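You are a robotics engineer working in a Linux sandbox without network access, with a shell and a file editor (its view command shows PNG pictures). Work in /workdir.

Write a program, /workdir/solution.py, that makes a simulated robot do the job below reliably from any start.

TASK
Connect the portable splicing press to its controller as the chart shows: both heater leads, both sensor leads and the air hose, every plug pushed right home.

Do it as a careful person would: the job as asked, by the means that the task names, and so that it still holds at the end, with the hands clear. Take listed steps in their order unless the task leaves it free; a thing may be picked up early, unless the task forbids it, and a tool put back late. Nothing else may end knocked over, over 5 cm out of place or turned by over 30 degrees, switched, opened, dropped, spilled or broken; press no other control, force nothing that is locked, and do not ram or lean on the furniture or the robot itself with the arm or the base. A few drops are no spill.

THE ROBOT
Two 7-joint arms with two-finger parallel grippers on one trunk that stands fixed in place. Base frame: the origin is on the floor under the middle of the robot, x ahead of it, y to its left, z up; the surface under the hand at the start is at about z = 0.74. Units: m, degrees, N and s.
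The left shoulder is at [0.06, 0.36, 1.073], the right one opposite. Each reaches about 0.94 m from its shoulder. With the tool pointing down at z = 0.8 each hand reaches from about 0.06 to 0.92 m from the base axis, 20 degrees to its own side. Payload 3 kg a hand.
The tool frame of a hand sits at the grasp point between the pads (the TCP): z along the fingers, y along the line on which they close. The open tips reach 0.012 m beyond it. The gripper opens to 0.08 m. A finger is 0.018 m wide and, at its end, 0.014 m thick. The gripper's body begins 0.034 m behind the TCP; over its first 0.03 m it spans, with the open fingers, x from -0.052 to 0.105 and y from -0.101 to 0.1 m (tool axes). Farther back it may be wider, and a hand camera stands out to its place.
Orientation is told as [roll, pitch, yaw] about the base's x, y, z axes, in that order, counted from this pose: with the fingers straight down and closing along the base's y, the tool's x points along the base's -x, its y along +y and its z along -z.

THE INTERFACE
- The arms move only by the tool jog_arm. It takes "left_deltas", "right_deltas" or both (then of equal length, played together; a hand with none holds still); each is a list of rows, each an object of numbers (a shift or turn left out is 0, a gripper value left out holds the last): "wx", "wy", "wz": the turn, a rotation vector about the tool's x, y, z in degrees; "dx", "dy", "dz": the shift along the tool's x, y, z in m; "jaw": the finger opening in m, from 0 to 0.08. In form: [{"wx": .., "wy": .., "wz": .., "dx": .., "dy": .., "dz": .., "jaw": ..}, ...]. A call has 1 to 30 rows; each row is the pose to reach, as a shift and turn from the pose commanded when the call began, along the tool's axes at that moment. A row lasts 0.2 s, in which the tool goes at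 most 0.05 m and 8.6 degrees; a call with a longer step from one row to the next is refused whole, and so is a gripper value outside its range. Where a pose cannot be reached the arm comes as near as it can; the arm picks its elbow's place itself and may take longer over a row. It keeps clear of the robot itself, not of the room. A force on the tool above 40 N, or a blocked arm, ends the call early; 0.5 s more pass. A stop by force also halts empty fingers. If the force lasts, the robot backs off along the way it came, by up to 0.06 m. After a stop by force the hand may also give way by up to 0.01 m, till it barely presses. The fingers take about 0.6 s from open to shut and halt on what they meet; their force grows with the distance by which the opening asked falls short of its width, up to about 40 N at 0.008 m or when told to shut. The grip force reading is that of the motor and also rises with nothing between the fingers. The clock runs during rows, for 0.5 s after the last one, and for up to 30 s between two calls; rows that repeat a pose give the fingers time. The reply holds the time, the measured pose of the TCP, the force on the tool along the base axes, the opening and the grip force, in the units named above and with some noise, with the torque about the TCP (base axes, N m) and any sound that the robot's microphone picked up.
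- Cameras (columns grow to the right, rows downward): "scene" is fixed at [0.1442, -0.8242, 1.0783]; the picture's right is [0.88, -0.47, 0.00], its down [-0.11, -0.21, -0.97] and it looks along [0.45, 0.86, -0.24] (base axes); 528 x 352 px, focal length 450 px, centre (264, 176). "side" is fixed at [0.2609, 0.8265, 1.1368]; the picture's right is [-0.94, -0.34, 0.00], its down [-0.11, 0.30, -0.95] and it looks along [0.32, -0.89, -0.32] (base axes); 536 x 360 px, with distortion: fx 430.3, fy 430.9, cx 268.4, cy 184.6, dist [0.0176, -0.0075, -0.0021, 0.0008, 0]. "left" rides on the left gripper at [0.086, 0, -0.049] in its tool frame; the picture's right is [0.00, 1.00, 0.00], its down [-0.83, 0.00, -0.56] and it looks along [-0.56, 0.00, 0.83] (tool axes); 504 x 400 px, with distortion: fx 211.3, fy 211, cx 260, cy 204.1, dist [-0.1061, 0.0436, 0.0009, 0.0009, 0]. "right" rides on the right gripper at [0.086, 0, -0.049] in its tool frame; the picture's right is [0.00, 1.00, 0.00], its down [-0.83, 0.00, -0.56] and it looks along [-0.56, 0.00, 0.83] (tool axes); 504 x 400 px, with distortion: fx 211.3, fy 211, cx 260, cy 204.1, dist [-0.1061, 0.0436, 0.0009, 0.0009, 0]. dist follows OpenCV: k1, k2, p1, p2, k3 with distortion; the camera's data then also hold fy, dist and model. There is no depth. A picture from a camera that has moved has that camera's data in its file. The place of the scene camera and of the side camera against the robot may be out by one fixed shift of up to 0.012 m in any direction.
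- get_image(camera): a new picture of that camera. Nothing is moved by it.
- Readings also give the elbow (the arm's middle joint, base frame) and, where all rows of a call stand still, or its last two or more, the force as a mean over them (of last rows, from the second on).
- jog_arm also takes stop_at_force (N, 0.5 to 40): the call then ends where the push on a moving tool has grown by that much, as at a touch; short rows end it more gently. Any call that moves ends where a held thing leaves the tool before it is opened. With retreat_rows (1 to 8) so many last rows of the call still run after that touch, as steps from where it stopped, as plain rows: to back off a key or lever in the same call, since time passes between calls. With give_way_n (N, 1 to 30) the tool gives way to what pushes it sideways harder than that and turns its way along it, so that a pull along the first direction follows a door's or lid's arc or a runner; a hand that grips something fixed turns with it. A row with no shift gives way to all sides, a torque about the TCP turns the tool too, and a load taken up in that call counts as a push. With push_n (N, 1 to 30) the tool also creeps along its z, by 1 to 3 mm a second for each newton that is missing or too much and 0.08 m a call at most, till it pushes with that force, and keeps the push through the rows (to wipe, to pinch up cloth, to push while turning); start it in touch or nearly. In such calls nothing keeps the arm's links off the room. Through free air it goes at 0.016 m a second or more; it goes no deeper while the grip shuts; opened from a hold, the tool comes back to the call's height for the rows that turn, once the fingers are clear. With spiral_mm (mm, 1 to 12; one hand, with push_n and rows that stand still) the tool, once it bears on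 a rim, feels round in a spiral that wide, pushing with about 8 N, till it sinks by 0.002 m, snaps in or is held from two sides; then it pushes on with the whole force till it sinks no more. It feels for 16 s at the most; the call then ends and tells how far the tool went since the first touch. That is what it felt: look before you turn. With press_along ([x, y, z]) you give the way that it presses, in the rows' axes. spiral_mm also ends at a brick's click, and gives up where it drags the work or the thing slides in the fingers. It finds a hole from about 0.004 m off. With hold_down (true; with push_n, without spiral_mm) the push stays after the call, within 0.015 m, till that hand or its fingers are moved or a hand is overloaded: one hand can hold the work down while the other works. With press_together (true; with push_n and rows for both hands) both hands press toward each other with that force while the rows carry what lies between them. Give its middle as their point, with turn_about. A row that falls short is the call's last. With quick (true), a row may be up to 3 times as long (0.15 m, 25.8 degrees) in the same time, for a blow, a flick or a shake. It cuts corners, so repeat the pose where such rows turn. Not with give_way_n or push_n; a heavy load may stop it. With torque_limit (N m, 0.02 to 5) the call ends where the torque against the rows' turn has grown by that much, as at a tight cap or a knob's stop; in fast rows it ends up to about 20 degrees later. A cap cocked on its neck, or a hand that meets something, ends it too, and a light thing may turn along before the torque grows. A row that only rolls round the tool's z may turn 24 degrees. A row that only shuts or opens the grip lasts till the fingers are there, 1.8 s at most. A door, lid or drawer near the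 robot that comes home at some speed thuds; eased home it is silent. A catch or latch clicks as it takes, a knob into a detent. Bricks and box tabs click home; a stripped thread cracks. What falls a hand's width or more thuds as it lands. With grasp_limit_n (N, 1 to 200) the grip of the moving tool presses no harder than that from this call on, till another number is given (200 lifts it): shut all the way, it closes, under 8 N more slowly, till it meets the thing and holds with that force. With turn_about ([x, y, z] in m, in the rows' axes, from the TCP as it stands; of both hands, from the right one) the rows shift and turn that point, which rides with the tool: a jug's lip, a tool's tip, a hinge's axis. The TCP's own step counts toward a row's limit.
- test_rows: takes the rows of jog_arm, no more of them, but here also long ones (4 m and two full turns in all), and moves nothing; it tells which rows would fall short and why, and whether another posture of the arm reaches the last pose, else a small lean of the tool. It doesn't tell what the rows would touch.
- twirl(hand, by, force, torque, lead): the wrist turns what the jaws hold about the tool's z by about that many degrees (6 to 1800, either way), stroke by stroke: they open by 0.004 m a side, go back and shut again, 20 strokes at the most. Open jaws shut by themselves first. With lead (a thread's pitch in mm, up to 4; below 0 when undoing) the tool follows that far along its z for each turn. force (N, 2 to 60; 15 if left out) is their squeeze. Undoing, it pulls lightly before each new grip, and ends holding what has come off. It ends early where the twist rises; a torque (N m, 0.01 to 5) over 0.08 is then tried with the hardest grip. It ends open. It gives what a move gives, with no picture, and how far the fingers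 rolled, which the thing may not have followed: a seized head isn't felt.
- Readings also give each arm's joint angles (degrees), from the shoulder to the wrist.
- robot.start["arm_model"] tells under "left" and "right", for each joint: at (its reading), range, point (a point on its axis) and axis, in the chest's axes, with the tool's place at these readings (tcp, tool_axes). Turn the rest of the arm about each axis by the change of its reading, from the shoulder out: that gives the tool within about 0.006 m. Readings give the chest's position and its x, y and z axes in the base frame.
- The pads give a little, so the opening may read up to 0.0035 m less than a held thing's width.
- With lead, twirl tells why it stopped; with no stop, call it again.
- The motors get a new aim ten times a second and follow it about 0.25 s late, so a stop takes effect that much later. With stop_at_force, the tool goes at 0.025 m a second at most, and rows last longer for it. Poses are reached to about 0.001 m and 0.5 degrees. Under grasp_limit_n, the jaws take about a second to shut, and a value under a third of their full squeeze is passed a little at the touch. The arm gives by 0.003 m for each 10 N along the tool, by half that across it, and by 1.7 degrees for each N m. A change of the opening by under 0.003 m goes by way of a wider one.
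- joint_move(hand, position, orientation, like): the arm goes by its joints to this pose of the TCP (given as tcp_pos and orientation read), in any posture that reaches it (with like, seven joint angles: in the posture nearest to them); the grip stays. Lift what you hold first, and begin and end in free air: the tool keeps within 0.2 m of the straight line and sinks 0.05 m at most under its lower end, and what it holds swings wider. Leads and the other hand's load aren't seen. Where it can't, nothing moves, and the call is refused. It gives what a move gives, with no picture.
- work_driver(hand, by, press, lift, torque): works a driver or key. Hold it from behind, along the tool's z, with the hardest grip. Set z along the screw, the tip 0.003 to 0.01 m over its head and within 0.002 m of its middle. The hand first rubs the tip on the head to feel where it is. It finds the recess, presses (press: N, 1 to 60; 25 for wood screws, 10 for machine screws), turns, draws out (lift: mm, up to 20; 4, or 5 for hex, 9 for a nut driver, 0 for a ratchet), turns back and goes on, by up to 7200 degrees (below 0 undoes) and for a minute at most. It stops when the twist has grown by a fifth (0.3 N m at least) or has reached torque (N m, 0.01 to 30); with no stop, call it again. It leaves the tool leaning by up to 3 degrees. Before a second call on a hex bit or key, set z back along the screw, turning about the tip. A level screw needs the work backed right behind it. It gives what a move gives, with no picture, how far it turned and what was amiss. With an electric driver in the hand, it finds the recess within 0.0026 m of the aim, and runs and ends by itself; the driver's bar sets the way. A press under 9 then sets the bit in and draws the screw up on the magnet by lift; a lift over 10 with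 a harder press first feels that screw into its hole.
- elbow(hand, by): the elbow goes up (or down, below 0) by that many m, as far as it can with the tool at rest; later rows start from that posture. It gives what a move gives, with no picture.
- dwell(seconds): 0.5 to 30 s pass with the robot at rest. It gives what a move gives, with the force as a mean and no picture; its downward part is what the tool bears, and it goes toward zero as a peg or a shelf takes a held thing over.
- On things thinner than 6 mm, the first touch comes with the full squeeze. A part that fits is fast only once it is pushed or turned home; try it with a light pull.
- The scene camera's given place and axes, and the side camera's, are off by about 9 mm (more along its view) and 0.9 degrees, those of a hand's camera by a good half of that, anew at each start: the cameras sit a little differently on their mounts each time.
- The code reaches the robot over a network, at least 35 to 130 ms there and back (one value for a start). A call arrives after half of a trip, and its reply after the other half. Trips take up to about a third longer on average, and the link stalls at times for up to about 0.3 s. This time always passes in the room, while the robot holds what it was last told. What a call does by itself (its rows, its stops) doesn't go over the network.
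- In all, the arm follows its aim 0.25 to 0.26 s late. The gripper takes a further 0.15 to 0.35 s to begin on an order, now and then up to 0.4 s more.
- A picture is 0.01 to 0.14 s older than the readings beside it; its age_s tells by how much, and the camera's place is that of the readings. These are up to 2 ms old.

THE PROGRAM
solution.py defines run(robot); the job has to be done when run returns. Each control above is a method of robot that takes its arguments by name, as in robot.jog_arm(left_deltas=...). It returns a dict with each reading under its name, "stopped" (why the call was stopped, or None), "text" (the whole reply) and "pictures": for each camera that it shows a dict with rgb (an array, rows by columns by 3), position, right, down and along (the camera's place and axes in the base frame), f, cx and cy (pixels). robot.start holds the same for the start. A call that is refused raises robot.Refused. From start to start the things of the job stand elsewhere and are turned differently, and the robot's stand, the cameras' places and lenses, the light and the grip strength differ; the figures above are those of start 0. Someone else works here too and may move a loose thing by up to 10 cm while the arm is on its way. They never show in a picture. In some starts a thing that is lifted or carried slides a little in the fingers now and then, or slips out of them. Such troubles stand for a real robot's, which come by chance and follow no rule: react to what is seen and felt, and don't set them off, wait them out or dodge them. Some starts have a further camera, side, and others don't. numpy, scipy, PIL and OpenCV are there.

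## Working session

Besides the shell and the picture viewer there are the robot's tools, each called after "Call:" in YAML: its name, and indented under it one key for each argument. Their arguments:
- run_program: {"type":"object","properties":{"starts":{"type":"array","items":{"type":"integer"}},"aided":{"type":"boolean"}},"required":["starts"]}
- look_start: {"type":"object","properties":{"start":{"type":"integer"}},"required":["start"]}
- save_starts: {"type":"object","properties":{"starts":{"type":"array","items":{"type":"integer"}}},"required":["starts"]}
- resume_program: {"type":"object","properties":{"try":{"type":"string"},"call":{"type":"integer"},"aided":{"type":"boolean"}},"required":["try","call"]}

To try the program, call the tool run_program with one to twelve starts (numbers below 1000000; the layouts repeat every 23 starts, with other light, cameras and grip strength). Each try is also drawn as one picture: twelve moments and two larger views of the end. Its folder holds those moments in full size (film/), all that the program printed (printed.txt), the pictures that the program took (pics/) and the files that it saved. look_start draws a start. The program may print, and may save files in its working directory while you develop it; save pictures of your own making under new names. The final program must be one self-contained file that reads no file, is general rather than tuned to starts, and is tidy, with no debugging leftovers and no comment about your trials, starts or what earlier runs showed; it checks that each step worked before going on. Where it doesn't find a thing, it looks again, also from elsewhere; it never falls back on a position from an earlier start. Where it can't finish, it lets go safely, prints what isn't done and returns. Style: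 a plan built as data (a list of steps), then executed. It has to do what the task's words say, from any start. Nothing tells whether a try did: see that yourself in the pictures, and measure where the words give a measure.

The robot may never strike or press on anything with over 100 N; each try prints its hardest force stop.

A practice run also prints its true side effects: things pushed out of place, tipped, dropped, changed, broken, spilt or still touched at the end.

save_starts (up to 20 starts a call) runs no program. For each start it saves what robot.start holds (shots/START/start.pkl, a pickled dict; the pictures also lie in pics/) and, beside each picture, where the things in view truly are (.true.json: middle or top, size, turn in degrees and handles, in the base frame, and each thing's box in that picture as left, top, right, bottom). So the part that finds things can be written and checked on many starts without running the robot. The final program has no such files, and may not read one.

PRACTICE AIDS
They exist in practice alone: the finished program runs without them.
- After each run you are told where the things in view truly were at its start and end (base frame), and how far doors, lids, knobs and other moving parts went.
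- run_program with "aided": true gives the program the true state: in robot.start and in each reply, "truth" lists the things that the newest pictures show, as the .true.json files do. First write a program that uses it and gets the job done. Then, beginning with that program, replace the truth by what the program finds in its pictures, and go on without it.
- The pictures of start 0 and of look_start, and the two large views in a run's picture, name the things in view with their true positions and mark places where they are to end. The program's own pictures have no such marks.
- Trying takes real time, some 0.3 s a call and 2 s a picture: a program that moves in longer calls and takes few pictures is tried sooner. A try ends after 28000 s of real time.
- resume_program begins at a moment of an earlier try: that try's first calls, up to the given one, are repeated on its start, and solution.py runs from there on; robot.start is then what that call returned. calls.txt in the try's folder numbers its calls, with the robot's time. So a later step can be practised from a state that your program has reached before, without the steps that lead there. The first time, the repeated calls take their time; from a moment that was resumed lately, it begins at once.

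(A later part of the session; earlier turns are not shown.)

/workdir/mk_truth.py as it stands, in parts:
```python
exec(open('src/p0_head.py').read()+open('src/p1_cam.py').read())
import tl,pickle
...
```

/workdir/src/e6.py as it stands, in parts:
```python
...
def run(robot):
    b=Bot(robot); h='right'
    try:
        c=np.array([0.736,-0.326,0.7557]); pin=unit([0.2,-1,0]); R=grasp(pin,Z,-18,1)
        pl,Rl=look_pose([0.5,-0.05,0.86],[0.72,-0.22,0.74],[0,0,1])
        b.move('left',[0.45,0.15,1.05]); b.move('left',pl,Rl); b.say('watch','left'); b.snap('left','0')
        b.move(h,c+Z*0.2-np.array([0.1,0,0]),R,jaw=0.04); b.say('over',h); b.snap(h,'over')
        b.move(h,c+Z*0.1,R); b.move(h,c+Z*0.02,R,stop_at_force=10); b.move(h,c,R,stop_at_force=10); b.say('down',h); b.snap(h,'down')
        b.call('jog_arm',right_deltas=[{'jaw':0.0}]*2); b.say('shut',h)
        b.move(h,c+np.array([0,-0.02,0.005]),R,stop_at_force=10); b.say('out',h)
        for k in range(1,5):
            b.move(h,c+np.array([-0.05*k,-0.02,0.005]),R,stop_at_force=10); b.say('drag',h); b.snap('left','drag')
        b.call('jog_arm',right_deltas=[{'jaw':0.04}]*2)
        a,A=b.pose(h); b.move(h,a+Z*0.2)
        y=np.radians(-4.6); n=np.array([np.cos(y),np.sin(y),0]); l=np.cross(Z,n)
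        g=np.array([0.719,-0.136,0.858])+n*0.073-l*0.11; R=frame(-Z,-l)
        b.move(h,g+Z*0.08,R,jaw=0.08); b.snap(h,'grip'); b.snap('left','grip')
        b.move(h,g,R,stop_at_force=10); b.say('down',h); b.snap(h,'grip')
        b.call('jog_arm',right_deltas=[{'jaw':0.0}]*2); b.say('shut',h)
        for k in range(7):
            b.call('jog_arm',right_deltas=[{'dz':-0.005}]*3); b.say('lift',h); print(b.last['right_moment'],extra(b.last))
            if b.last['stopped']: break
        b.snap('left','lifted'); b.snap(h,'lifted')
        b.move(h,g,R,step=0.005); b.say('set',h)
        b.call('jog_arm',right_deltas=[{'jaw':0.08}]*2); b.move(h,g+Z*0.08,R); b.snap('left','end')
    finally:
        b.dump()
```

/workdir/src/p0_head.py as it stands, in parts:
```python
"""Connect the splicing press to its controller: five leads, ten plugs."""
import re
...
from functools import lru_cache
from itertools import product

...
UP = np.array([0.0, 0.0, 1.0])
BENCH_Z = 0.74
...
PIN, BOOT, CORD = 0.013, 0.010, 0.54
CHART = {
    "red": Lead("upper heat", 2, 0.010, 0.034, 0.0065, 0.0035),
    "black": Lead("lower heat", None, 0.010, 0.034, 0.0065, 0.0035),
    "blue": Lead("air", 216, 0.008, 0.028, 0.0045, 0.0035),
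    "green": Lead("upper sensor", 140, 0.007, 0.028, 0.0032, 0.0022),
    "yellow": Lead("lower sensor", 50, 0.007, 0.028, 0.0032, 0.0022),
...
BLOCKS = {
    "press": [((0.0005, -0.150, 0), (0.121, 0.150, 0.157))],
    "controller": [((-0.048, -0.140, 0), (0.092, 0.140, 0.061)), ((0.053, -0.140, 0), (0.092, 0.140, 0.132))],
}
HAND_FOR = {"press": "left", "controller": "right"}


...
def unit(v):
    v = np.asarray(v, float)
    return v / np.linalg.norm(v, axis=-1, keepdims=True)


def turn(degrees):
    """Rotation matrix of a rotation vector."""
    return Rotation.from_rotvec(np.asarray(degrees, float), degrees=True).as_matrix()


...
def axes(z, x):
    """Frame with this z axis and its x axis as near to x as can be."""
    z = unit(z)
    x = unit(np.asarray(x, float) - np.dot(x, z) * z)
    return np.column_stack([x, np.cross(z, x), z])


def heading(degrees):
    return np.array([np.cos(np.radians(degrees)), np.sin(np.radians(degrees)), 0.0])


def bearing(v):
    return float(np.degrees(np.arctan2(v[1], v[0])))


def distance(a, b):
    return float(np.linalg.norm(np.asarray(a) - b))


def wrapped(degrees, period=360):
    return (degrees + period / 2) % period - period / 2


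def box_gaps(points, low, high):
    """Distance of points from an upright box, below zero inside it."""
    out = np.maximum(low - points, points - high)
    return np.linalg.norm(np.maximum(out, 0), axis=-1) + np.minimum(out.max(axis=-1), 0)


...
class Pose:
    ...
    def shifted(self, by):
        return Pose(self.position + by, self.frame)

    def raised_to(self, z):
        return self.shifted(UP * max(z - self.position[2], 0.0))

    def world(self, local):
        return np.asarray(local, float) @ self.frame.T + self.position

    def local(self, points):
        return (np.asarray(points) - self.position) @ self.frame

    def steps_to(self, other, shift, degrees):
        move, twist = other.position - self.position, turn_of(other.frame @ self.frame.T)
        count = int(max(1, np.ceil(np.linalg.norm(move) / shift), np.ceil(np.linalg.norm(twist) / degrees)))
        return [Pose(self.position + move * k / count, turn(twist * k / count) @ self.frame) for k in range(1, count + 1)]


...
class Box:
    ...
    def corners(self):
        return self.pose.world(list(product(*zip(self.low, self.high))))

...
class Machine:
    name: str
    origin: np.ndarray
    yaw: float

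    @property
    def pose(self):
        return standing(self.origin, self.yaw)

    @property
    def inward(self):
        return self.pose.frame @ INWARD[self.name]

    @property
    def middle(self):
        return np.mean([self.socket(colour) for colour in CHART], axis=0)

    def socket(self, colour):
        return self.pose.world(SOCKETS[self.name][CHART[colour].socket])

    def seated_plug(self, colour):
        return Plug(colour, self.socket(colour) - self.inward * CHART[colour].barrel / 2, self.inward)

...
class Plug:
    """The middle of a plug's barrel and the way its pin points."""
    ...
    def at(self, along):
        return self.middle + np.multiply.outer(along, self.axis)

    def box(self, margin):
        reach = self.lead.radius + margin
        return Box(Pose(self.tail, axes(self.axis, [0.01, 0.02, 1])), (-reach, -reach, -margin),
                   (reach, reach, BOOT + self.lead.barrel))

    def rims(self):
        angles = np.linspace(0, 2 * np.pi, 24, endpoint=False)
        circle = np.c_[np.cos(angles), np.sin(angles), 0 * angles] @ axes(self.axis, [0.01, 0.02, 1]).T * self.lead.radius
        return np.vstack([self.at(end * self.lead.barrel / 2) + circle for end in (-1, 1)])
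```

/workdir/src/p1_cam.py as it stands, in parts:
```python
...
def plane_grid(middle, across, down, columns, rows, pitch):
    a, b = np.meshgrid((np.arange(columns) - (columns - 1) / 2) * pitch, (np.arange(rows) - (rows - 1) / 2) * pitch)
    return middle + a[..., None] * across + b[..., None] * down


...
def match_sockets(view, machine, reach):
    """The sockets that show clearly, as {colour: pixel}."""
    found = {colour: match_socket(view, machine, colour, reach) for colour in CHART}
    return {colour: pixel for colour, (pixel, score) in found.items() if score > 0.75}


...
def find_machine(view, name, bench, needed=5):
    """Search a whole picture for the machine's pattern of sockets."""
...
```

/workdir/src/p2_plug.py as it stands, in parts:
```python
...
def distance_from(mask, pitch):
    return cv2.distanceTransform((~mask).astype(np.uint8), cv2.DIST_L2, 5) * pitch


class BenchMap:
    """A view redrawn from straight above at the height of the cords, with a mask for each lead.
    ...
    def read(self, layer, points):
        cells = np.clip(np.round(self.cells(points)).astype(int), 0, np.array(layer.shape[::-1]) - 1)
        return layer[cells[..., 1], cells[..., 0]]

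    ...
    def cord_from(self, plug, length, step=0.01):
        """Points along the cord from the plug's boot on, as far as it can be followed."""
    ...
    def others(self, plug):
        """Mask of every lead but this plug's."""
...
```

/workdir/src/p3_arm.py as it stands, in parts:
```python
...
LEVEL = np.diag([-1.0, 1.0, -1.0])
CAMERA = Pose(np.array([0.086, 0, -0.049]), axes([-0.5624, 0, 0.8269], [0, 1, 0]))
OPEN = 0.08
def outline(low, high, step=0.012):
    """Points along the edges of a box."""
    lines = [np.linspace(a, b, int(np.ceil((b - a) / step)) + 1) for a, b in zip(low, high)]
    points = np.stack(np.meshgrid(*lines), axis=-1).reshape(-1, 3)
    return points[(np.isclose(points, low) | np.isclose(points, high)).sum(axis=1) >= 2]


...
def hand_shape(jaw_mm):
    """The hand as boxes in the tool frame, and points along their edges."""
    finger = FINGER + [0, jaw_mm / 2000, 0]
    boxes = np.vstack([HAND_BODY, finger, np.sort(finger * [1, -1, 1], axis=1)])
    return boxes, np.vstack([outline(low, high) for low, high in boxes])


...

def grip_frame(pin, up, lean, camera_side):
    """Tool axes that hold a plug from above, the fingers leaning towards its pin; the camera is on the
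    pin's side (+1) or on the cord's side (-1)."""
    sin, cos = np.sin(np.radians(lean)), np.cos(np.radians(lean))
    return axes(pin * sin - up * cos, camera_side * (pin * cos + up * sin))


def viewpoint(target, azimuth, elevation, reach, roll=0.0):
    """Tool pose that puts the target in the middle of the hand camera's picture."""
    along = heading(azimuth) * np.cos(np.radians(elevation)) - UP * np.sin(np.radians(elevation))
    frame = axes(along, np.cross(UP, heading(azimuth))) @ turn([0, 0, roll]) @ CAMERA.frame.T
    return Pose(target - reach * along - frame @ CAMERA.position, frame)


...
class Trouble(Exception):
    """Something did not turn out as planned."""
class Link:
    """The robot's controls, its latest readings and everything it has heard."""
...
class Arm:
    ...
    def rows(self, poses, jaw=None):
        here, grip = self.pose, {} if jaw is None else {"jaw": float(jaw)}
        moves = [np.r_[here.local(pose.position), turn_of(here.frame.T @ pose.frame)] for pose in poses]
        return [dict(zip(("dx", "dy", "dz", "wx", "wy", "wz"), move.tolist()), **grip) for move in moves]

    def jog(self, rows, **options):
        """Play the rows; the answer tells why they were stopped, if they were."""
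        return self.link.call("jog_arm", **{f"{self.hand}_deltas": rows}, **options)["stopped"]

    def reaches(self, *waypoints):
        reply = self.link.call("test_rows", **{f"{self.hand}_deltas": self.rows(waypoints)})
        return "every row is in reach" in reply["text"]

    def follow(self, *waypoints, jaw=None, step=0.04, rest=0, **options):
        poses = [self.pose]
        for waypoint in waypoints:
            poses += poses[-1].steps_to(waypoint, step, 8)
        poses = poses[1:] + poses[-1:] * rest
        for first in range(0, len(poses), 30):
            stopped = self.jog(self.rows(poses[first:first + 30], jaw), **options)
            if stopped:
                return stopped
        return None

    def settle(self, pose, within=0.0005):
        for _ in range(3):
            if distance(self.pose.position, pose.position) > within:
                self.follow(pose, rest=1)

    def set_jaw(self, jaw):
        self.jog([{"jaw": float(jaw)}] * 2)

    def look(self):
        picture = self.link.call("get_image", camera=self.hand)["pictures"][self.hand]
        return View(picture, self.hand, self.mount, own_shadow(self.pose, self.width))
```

```bash
cd /workdir && python - <<'EOF'
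s=open('src/p3_arm.py').read()
a=s.index('def grip_frame'); b=s.index('def viewpoint')
s=s[:a]+'''def tool_frame(facing, lean):
    """Tool axes from above, with the camera looking along facing and the fingers leaning that way."""
    return turn(UP * facing) @ turn([0, -lean, 0]) @ LEVEL


def camera_at(eye, facing=0.0):
    frame = tool_frame(facing, 0)
    return Pose(eye - frame @ CAMERA.position, frame)


'''+s[b:]
open('src/p3_arm.py','w').write(s)
s=open('src/p0_head.py').read()
s=s.replace('''    def steps_to(self, other, shift, degrees):''','''    def sees(self, other):
        """The other pose in this one's frame."""
        return Pose(self.local(other.position), self.frame.T @ other.frame)

    def carrying(self, held):
        """The tool pose that brings a thing, held so in the tool's frame, to this pose."""
        frame = self.frame @ held.frame.T
        return Pose(self.position - frame @ held.position, frame)

    def steps_to(self, other, shift, degrees):''')
s=s.replace('''    def seated_plug(self, colour):''','''    def home(self, colour, roll):
        """A plug's pose in its socket; the side that was its top looks up, or at the robot."""
        top = UP if self.name == "press" else -heading(self.yaw)
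        return Pose(self.socket(colour), axes(self.inward, top) @ turn([0, 0, roll]))

    def seated_plug(self, colour):''')
s=s.replace('''    @property
    def front(self):
        return self.at(self.lead.barrel / 2)
''','''    @property
    def pose(self):
        """At the barrel's front, with z along the pin and x up."""
        return Pose(self.at(self.lead.barrel / 2), axes(self.axis, [0.001, 0, 1]))
''')
s=s.replace('''        return Box(Pose(self.tail, axes(self.axis, [0.01, 0.02, 1])), (-reach, -reach, -margin),
                   (reach, reach, BOOT + self.lead.barrel))''','''        return Box(self.pose, (-reach, -reach, -self.lead.barrel - BOOT - margin), (reach, reach, 0))''')
s=s.replace('@ axes(self.axis, [0.01, 0.02, 1]).T','@ self.pose.frame.T')
s=s.replace('HAND_FOR = {"press": "left", "controller": "right"}','HAND_FOR = {"press": "left", "controller": "right"}\nOUTWARD = {"press": 1, "controller": -1}')
open('src/p0_head.py','w').write(s)
EOF
cat > src/p4_plan.py <<'EOF'


# ---------------------------------------------------------------- planning

ROOMY = 0.02


class Space:
    """The machines and plugs that a hand has to keep clear of."""

    def __init__(self, machines, plugs):
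        self.bench = float(np.mean([machine.origin[2] for machine in machines] or [BENCH_Z]))
        self.machines, self.plugs = machines, plugs
        self.boxes = [box for machine in machines for box in machine.boxes()]
        balls = [np.c_[box.corners(), np.zeros(8)] for box in self.boxes]
        for plug in plugs:
            lead = plug.lead
            balls.append(np.c_[plug.at(np.linspace(-0.5, 0.5, 4) * (lead.barrel - lead.radius)), np.full(4, lead.radius)])
            balls.append(np.c_[[plug.tail, plug.tip], [0.005, 0.005]])
        self.balls = np.vstack([(0, 0, 0, 0), *balls])

    def including(self, plugs):
        return Space(self.machines, self.plugs + plugs)

    def clearance(self, pose, jaw, held=None):
        boxes, points = hand_shape(int(round(jaw * 1000)))
        if held is not None:
            points = np.vstack([points, held.world(outline((-0.01, -0.01, -0.01), (0.01, 0.01, PIN)))])
        points = pose.world(points)
        near = box_gaps(pose.local(self.balls[:, :3])[:, None], boxes[:, 0], boxes[:, 1]).min(axis=1) - self.balls[:, 3]
        return float(min([near.min()] + [box.gap(points).min() for box in self.boxes]))

    def headroom(self, pose, jaw):
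        """Height of the hand's lowest point over the bench."""
        return float(pose.world(hand_shape(int(round(jaw * 1000)))[1])[:, 2].min() - self.bench)

    def route(self, start, goal, jaw, held=None, floor=0.0):
        """The quickest clear way, as a list of (pose, whether it is tight there), at least as high as floor."""
        ends = [start, goal]
        least = min([ROOMY / 2] + [self.clearance(pose, jaw, held) - 0.001 for pose in ends])
        lowest = min([0.03] + [self.headroom(pose, jaw) - 0.002 for pose in ends])
        ways = [] if floor else [ends]
        level = max(start.position[2], goal.position[2], floor)
        for rise, *backs in product((0, 0.04, 0.08, 0.13, 0.19), (0, 0.06, 0.12), (0, 0.06, 0.12)):
            ways.append([start, *(end.raised_to(level + rise).shifted([-back, 0, 0]) for end, back in zip(ends, backs)), goal])
        ways = [[step for a, b in zip(way, way[1:]) for step in a.steps_to(b, 0.015, 7.5)] for way in ways]
        best, best_cost = None, np.inf
        for steps in sorted(ways, key=len):
            cost, tight = len(steps), []
            for pose in steps:
                gap = self.clearance(pose, jaw, held)
                tight.append(gap < ROOMY)
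                cost += np.inf if gap < least or self.headroom(pose, jaw) < lowest else 8 * tight[-1]
                if cost >= best_cost:
                    break
            else:
                best, best_cost = list(zip(steps, tight)), cost
        if best is None:
            raise Trouble("there is no clear way for the hand")
        return best


@dataclass
class Grip:
    """A way to take hold of a lead; aligned is how its plug lies once the fingers have shut."""
    pose: Pose
    jaw: float
    facing: float
    aligned: Plug
    radius: float
    firm: bool
    cost: float


def grip_on(plug, point, axis, radius, facing, lean, margin, bench):
    """The grip round a point of a lead that runs along axis there."""
    frame, skew = tool_frame(facing, lean), wrapped(facing - bearing(axis), 180)
    slant, tilt = np.radians(min(abs(skew), 80)), np.radians(lean)
    rise = 0.0008 + 0.012 * np.cos(tilt) + 0.009 * abs(np.sin(tilt)) - radius
    centre = np.r_[point[:2], bench + radius]
    position = centre + rise * (UP - np.tan(tilt) * heading(facing))
    jaw = min(OPEN, 2 * (radius / np.cos(slant) + 0.014 * np.tan(slant)) + margin)
    way = heading(bearing(axis) + skew * (abs(skew) < 75))
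    aligned = Plug(plug.colour, centre + way * distance(plug.middle, point) * np.sign((plug.middle - point) @ axis), way)
    strain = max(abs(wrapped(facing)) - 95, 0) / 30
    return Grip(Pose(position, frame), jaw, facing, aligned, radius, False,
                (skew / 40) ** 2 + strain + 0.3 * (margin < 0.01))


def clutter(grip, top, others):
    """How much of the ground between and under the fingers other leads take up."""
    pad = grip.pose.world([0, 0, 0.008])
    ground = plane_grid(np.r_[pad[:2], top.corner[2]], heading(grip.facing), heading(grip.facing + 90),
                        12, int((grip.jaw + 0.03) / 0.002), 0.002)
    return float(top.read(others, ground).sum() * 0.002 ** 2 / (0.024 * 0.007))


def ranked(grips, space, top, others, tried):
    """Those grips for which there is room, the best first."""
    usable = []
    for grip in grips:
        gap = min(space.clearance(grip.pose.shifted(UP * rise), grip.jaw) for rise in (0, 0.03))
        if gap > 0.004:
            again = sum(distance(grip.pose.position, other.pose.position) < 0.008
                        and abs(wrapped(grip.facing - other.facing)) < 12 for other in tried)
            cost = grip.cost + max(0.015 - gap, 0) * 60 + 2 * again + (3 * clutter(grip, top, others) if top else 0)
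            usable.append(replace(grip, cost=cost))
    return sorted(usable, key=lambda grip: grip.cost)


def firm_grips(plug, machine, lean, bench, skews=(0, -10, 10, -20, 20, -30, 30)):
    """Grips with which this plug can go into the machine."""
    if machine.name == "press":
        point, facing = plug.at(plug.lead.barrel / 2 - 0.0085 - 0.44 * plug.lead.barrel), bearing(plug.axis)
    else:
        point, facing = plug.at(plug.lead.barrel / 2 - 0.016), bearing(-plug.axis)
    return [replace(grip_on(plug, point, plug.axis, plug.lead.radius, facing + skew, lean, margin, bench), firm=True)
            for skew in skews for margin in (0.013, 0.008)]


def loose_grips(plug, top):
    """Grips on the barrel or on the cord that are good enough to move the plug elsewhere."""
    places, cord = [(plug.middle, plug.axis, plug.lead.radius, 90, 1.2)], top.cord_from(plug, 0.11)
    for k in range(2, len(cord) - 1, 2):
        places.append((cord[k], unit(cord[k - 1] - cord[k + 1]), plug.lead.cord_radius, 50, 3 + 0.15 * k))
    grips = []
    for (point, axis, radius, most, cost), facing, lean in product(places, range(-90, 121, 15), (0, 30, -30)):
        if abs(wrapped(facing - bearing(axis), 180)) <= most:
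            grip = grip_on(plug, point, axis, radius, facing, lean, 0.011, top.bench)
            grips.append(replace(grip, cost=cost + 0.6 * grip.cost + abs(lean) / 100))
    return grips


def seatings(space, machine, colour, held):
    """Tool poses that have the held plug home in its socket, with their clearances; the best first."""
    found = []
    for roll in range(-45, 46, 5):
        pose, jaw = machine.home(colour, roll).carrying(held), 2 * CHART[colour].radius + 0.008
        gap = min(space.clearance(pose.shifted(-back * machine.inward), jaw) for back in (0, 0.02, 0.04))
        found.append((pose, min(gap, space.headroom(pose, jaw)), roll))
    return [(pose, gap) for pose, gap, roll in sorted(found, key=lambda f: abs(f[2]) * 1.5e-4 - min(f[1], 0.012))]


def lean_for(space, machine, colour):
    """The fingers' lean with which the hand has most room at this socket."""
    def room(lean):
        plug = Plug(colour, UP * (space.bench + CHART[colour].radius), heading(0))
        grip = firm_grips(plug, machine, lean, space.bench)[0]
        return min(seatings(space, machine, colour, grip.pose.sees(grip.aligned.pose))[0][1], 0.008)

    return 30 if machine.name == "press" else max((-39, -35, -31, -27), key=room)


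def resting_places(top, plug, machine, anchor):
    """Free places on the bench where this plug could lie, the best first; anchor is where its other end is fast."""
    outward, found = OUTWARD[machine.name], []
    free = distance_from(top.others(plug) | ~top.seen, top.pitch)
    inland = distance_from(~top.top, top.pitch)
    cord = top.cord_from(plug, 0.2)
    root = cord[-1] - heading(90 * outward) * (0.2 - 0.01 * len(cord))
    foreign = [mask for colour, mask in top.masks.items() if colour != plug.colour]
    front = min(low[0] for low, _ in BLOCKS[machine.name])
    for depth, side, slew in product(np.arange(0.04, 0.27, 0.01), np.arange(-0.06, 0.33, 0.02), (10, 35)):
        middle = machine.pose.world([front - depth, side * outward, plug.lead.radius])
        laid = Plug(plug.colour, middle, heading(machine.yaw + 90 * outward - slew))
        line = laid.at(np.linspace(-0.035, 0.025, 7))
        room = top.read(free, line).min()
        if room < 0.012 or top.read(inland, line).min() < 0.04 or (anchor is not None and distance(anchor, middle) > CORD - 0.06):
            continue
        crossed = sum(top.read(mask, np.linspace(laid.tail, root, 100)[:70]).sum() > 1 for mask in foreign)
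        slack = max(distance(plug.middle, root) - distance(middle, root), 0)
        found.append((8 * distance(middle, plug.middle) + 10 * slack + 100 * max(0.035 - room, 0) + 0.7 * crossed + slew / 100, laid))
    return [laid for _, laid in sorted(found, key=lambda f: f[0])]
EOF
cat > src/p5_job.py <<'EOF'


# ---------------------------------------------------------------- the job

SEARCH_SPOTS = [(0.5, 0.18, 1.02), (0.62, 0.18, 1.02), (0.42, 0.15, 1.0), (0.72, 0.12, 1.02), (0.55, 0.3, 1.02), (0.55, 0.02, 1.02)]
SURVEY_VIEWS = {"press": [(0, 45, 0.36, 0), (-30, 40, 0.22, -35), (0, 25, 0.19, 0), (30, 40, 0.22, 35)],
                "controller": [(0, 45, 0.36, 0), (-45, 65, 0.22, 0), (0, 35, 0.18, 0), (45, 65, 0.22, 0)]}
OVERVIEWS = [(-0.28, 0.08, 0.29), (-0.22, 0.24, 0.27), (-0.26, -0.08, 0.27), (-0.08, 0.22, 0.29), (-0.33, 0.12, 0.22)]
TRAVEL_HEIGHT = 0.2


class Job:
    def __init__(self, robot):
        self.link = Link(robot)
        self.arms = {hand: Arm(self.link, hand) for hand in ("left", "right")}
        self.machines, self.sightings, self.seated, self.parked = {}, [], set(), set()

    # -------- moving

    def space(self, filled=()):
        plugs = [self.machines[name].seated_plug(colour) for name, colour in sorted(self.seated | set(filled))]
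        return Space(list(self.machines.values()), plugs)

    def arm_for(self, name):
        """The arm that works at this machine, with the other one out of its way."""
        for hand in set(self.arms) - self.parked - {HAND_FOR[name]}:
            self.park(hand)
        self.parked.discard(HAND_FOR[name])
        return self.arms[HAND_FOR[name]]

    def park(self, hand):
        arm = self.arms[hand]
        self.travel(arm, Pose(np.array([0.36, 0.5 * arm.outward, 1.06]), LEVEL), jaw=OPEN)
        self.parked.add(hand)

    def travel(self, arm, goal, jaw=None, held=None, high=True, rest=1):
        """Go by a clear way, feeling ahead where it is tight. An empty hand goes high over the leads."""
        space = self.space()
        floor = space.bench + TRAVEL_HEIGHT if high else 0.0
        way = space.route(arm.pose, goal, max(arm.width, jaw or 0), held, floor)
        for tight, stretch in groupby(way, key=lambda step: step[1]):
            poses = [pose for pose, _ in stretch]
            options = {"stop_at_force": 15} if tight else {}
            if arm.play(poses, jaw, 0.015 if tight else 0.03 if held else 0.045, rest * (poses[-1] is way[-1][0]), **options):
                raise Trouble("the hand met something on its way")
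        if distance(arm.pose.position, goal.position) > 0.01:
            raise Trouble("the arm fell short of its goal")

    # -------- looking

    def locate(self, name):
        """Find the machine in the hand camera's picture, looking from elsewhere if need be."""
        arm = self.arm_for(name)
        for spot in [None] + SEARCH_SPOTS:
            if spot:
                arm.follow(arm.pose.raised_to(1.0), Pose(np.multiply(spot, [1, arm.outward, 1]), LEVEL), rest=1)
            found = find_machine(arm.look(), name, BENCH_Z, 5 if spot is None else 4)
            if found:
                self.machines[name] = found
                return
        raise Trouble(f"the {name} was not found")

    def survey(self, name):
        """Sight the machine's sockets from several sides."""
        arm = self.arm_for(name)
        for _ in range(3):
            self.locate(name)
            machine, sightings = self.machines[name], []
            for azimuth, elevation, reach, roll in SURVEY_VIEWS[name]:
                arm.follow(viewpoint(machine.middle, machine.yaw + azimuth, elevation, reach, roll), rest=2)
                view = arm.look()
                pixels = match_sockets(view, machine, 0.016)
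                if len(pixels) < 3:
                    break
                sightings.append((view, name, pixels))
            else:
                self.sightings += sightings
                return
        raise Trouble(f"the {name}'s sockets do not show clearly")

    def calibrate(self):
        mounts, self.machines, miss = calibrate(self.sightings, self.machines)
        if miss > 0.4:
            raise Trouble("the views of the sockets do not agree")
        for hand, mount in mounts.items():
            self.arms[hand].mount = mount

    def map(self, view, middle, size, pitch):
        space = self.space()
        return BenchMap(view, middle, size, pitch, space.bench, space.boxes + [plug.box(0.004) for plug in space.plugs])

    def overview(self, name, spot=OVERVIEWS[0]):
        arm, machine = self.arm_for(name), self.machines[name]
        self.travel(arm, camera_at(machine.pose.world(np.multiply(spot, [1, arm.outward, 1]))), jaw=OPEN)
        view = arm.look()
        return self.map(view, view.eye + [0.19, 0, 0], (0.56, 0.72), 0.001)

    def own_end(self, top, name, colour):
        """Of the loose plugs of this colour in view, the one meant for this machine."""
        outward, plugs = OUTWARD[name], top.plugs(colour)[:2]
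        if not any(seated == colour for _, seated in self.seated):
            between = np.mean([machine.origin[1] for machine in self.machines.values()])
            plugs = [plug for plug in plugs if (plug.middle[1] - between + 0.1 * plug.axis[1]) * outward > 0]
        return plugs[0] if plugs else None

    def find_plug(self, name, colour):
        for spot in OVERVIEWS:
            top = self.overview(name, spot)
            plug = self.own_end(top, name, colour)
            if plug:
                return top, plug
        raise Trouble(f"the {colour} plug was not found")

    def close_look(self, arm, plug, facing):
        """The plug from straight above, as near as the hand can go."""
        for height in (0.15, 0.18, 0.21, 0.25):
            pose = camera_at(plug.middle + UP * height, facing)
            if self.space().clearance(pose, OPEN) > ROOMY:
                break
        self.travel(arm, pose, jaw=OPEN, rest=2)
        near = self.map(arm.look(), plug.middle, (0.24, 0.24), 0.0006)
        plugs = [other for other in near.plugs(plug.colour) if distance(other.middle, plug.middle) < 0.02]
        if not plugs:
            raise Trouble(f"the {plug.colour} plug is not where it was")
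        return near, plugs[0]

    # -------- handling plugs

    def loose_plugs(self, top, but):
        return [plug for colour in CHART for plug in top.plugs(colour) if distance(plug.middle, but.middle) > 0.012]

    def choose_grip(self, arm, top, plug, name, loose, tried, firm):
        machine, space = self.machines[name], self.space()
        grips = loose_grips(plug, top)
        if firm:
            grips += firm_grips(plug, machine, lean_for(space, machine, plug.colour), space.bench)
        for grip in ranked(grips, space.including(loose), top, top.others(plug), tried)[:25]:
            if arm.reaches(grip.pose.shifted(UP * 0.1), grip.pose):
                return grip
        raise Trouble(f"there is no room to grip the {plug.colour} plug")

    def pick(self, name, top, plug, tried, firm):
        """Take hold of the plug and lift it. Gives the grip and the plug's pose in the tool's frame."""
        arm, loose = self.arm_for(name), self.loose_plugs(top, plug)
        grip = self.choose_grip(arm, top, plug, name, loose, tried, firm)
        near, plug = self.close_look(arm, plug, grip.facing)
        grip = self.choose_grip(arm, near, plug, name, loose, tried, firm)
        tried.append(grip)
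        above = grip.pose.shifted(UP * 0.024)
        self.travel(arm, above, jaw=grip.jaw, high=False)
        arm.settle(above)
        arm.follow(grip.pose, step=0.006, rest=1, stop_at_force=6)
        short = arm.pose.position[2] - grip.pose.position[2]
        if short > max(1.2 * grip.radius, 0.004):
            raise Trouble(f"the fingers did not get down round the {plug.colour} plug")
        arm.set_jaw(0)
        held = arm.pose.sees(grip.aligned.pose)
        arm.follow(arm.pose.shifted(UP * 0.03), step=0.01, stop_at_force=20)
        if arm.width < grip.radius:
            raise Trouble(f"the fingers missed the {plug.colour} plug")
        return replace(grip, firm=grip.firm and short < grip.radius - 0.003 and self.holds(arm, plug.colour)), held

    def holds(self, arm, colour):
        return abs(arm.width - (2 * CHART[colour].radius - 0.0013)) < 0.0015

    def easy_to_grip(self, name, plug, space):
        machine = self.machines[name]
        grip = firm_grips(plug, machine, 30 if name == "press" else -39, space.bench, [0])[0]
        return space.clearance(grip.pose, grip.jaw) > 0.012

    def lay_down(self, name, top, plug, grip, held, filled=()):
        """Put the held plug where it can be gripped well, also once these sockets are filled."""
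        arm, machine = self.arm_for(name), self.machines[name]
        anchors = [self.machines[other].socket(colour) for other, colour in self.seated if colour == plug.colour]
        loose = self.loose_plugs(top, plug)
        space, later = self.space().including(loose), self.space(filled).including(loose)
        places = (laid for laid in resting_places(top, plug, machine, anchors[0] if anchors else None)
                  if self.easy_to_grip(name, laid, later) and space.clearance(laid.pose.carrying(held), grip.jaw) > 0.008)
        for laid in [*islice(places, 12), grip.aligned]:
            down = laid.pose.carrying(held)
            if arm.reaches(down.shifted(UP * 0.03), down):
                break
        self.travel(arm, down.shifted(UP * 0.03), held=held, high=False, rest=0)
        arm.follow(down.shifted(UP * 0.001), step=0.008, rest=1, stop_at_force=5)
        arm.set_jaw(min(OPEN, arm.width + 0.012))
        arm.follow(arm.pose.shifted(UP * 0.04), step=0.02)

    def insert(self, name, colour, held):
        """Carry the plug to its socket and push it home. Tells whether it snapped in."""
        arm, machine = self.arm_for(name), self.machines[name]
        for home, _ in seatings(self.space(), machine, colour, held)[:8]:
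            hover = home.shifted(-machine.inward * (PIN + 0.025))
            if arm.reaches(hover, home):
                break
        else:
            raise Trouble(f"the arm cannot reach the {name}'s {CHART[colour].socket} socket")
        self.travel(arm, hover, held=held, high=False)
        mouth = home.shifted(-machine.inward * (PIN + 0.004))
        for spiral in (6, 10):
            if not self.holds(arm, colour):
                return False
            if not arm.follow(mouth, step=0.006, rest=1, stop_at_force=5):
                arm.settle(mouth)
            heard = len(self.link.sounds)
            arm.jog([{}] * 3, push_n=18, spiral_mm=spiral, press_along=(arm.pose.frame.T @ machine.inward).tolist())
            if "snap" in self.link.sounds[heard:]:
                return True
            arm.follow(arm.pose.shifted(machine.inward * ((hover.position - arm.pose.position) @ machine.inward)), step=0.008)
        return False

    def let_go(self, arm):
        arm.set_jaw(min(OPEN, arm.width + 0.009))
        back = arm.pose.shifted(arm.pose.frame[:, 2] * -0.04)
        arm.follow(back, step=0.01, stop_at_force=12)

    def recover(self, arm):
        """Free the hand after a mishap."""
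        arm.set_jaw(min(OPEN, arm.width + 0.012))
        arm.follow(arm.pose.shifted(UP * 0.03 - heading(0) * 0.005), step=0.01, stop_at_force=15)

    def make_room(self, name, order):
        """Move the plugs that the hand could not get at when their turn comes."""
        tried = []
        for _ in range(10):
            top, awkward = self.overview(name), []
            for k, colour in enumerate(order):
                plug, filled = self.own_end(top, name, colour), [(name, earlier) for earlier in order[:k]]
                if plug and not ranked(firm_grips(plug, self.machines[name], 30 if name == "press" else -39, top.bench),
                                       self.space(filled), None, None, []):
                    awkward.append((plug, filled))
            if not awkward:
                return
            plug, filled = min(awkward, key=lambda entry: entry[0].middle[0])
            try:
                self.lay_down(name, top, plug, *self.pick(name, top, plug, tried, False), filled)
            except Trouble as trouble:
                print(f"{trouble}; trying again")
                self.recover(self.arm_for(name))

    def connect(self, name, colour):
        arm, tried = self.arm_for(name), []
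        for _ in range(8):
            try:
                top, plug = self.find_plug(name, colour)
                grip, held = self.pick(name, top, plug, tried, True)
                if grip.firm and self.insert(name, colour, held):
                    self.seated.add((name, colour))
                    self.let_go(arm)
                    return
                self.lay_down(name, top, plug, grip, held)
            except Trouble as trouble:
                print(f"{trouble}; trying again")
                self.recover(arm)
        raise Trouble(f"the {colour} plug would not go into the {name}")


ORDER = {"press": ["yellow", "black", "green", "blue", "red"], "controller": ["red", "black", "blue", "green", "yellow"]}

PLAN = [
    (Job.survey, "press"),
    (Job.survey, "controller"),
    (Job.calibrate,),
    (Job.make_room, "press", ORDER["press"]),
    *[(Job.connect, "press", colour) for colour in ORDER["press"]],
    (Job.make_room, "controller", ORDER["controller"]),
    *[(Job.connect, "controller", colour) for colour in ORDER["controller"]],
    (Job.park, "right"),
]


def run(robot):
    job = Job(robot)
    for step, *arguments in PLAN:
        try:
            step(job, *arguments)
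        except Trouble as trouble:
            print(f"{step.__name__}: {trouble}")
EOF
python - <<'EOF'
s=open('/workdir/src/p3_arm.py').read()
a=s.index('    def follow(self'); b=s.index('    def settle')
s=s[:a]+'''    def play(self, poses, jaw, step, rest, **options):
        """Go through closely spaced poses, as many to a row as step allows."""
        last, picked = self.pose, []
        for pose, following in zip(poses, poses[1:] + [None]):
            if following is None or len(last.steps_to(following, step, 8)) > 1:
                picked += last.steps_to(pose, 0.048, 8.3)
                last = pose
        picked += picked[-1:] * rest
        for first in range(0, len(picked), 30):
            stopped = self.jog(self.rows(picked[first:first + 30], jaw), **options)
            if stopped:
                return stopped
        return None

    def follow(self, *waypoints, jaw=None, step=0.04, rest=0, **options):
        poses = [self.pose]
        for waypoint in waypoints:
            poses += poses[-1].steps_to(waypoint, step, 8)
        return self.play(poses[1:], jaw, step, rest, **options)

'''+s[b:]
open('/workdir/src/p3_arm.py','w').write(s)
s=open('/workdir/src/p0_head.py').read()
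s=s.replace('from itertools import product','from itertools import groupby, islice, product')
open('/workdir/src/p0_head.py','w').write(s)
EOF
grep -h "" runs/010_start26/calls.txt | head -8; ls runs/008*/ ; cat runs/010_start26/printed.txt | tail -5
```

```text
1 2.4 s jog_arm
2 4.5 s jog_arm
3 4.6 s get_image
4 6.6 s jog_arm
5 6.7 s get_image
6 8.7 s jog_arm
7 8.8 s get_image
8 10.8 s jog_arm
calls.txt
film
film.png
log.pkl
pics
printed.txt
solution.py
None
5 5 5 5 None
5 5 5 5 3 0.74 0.03
```

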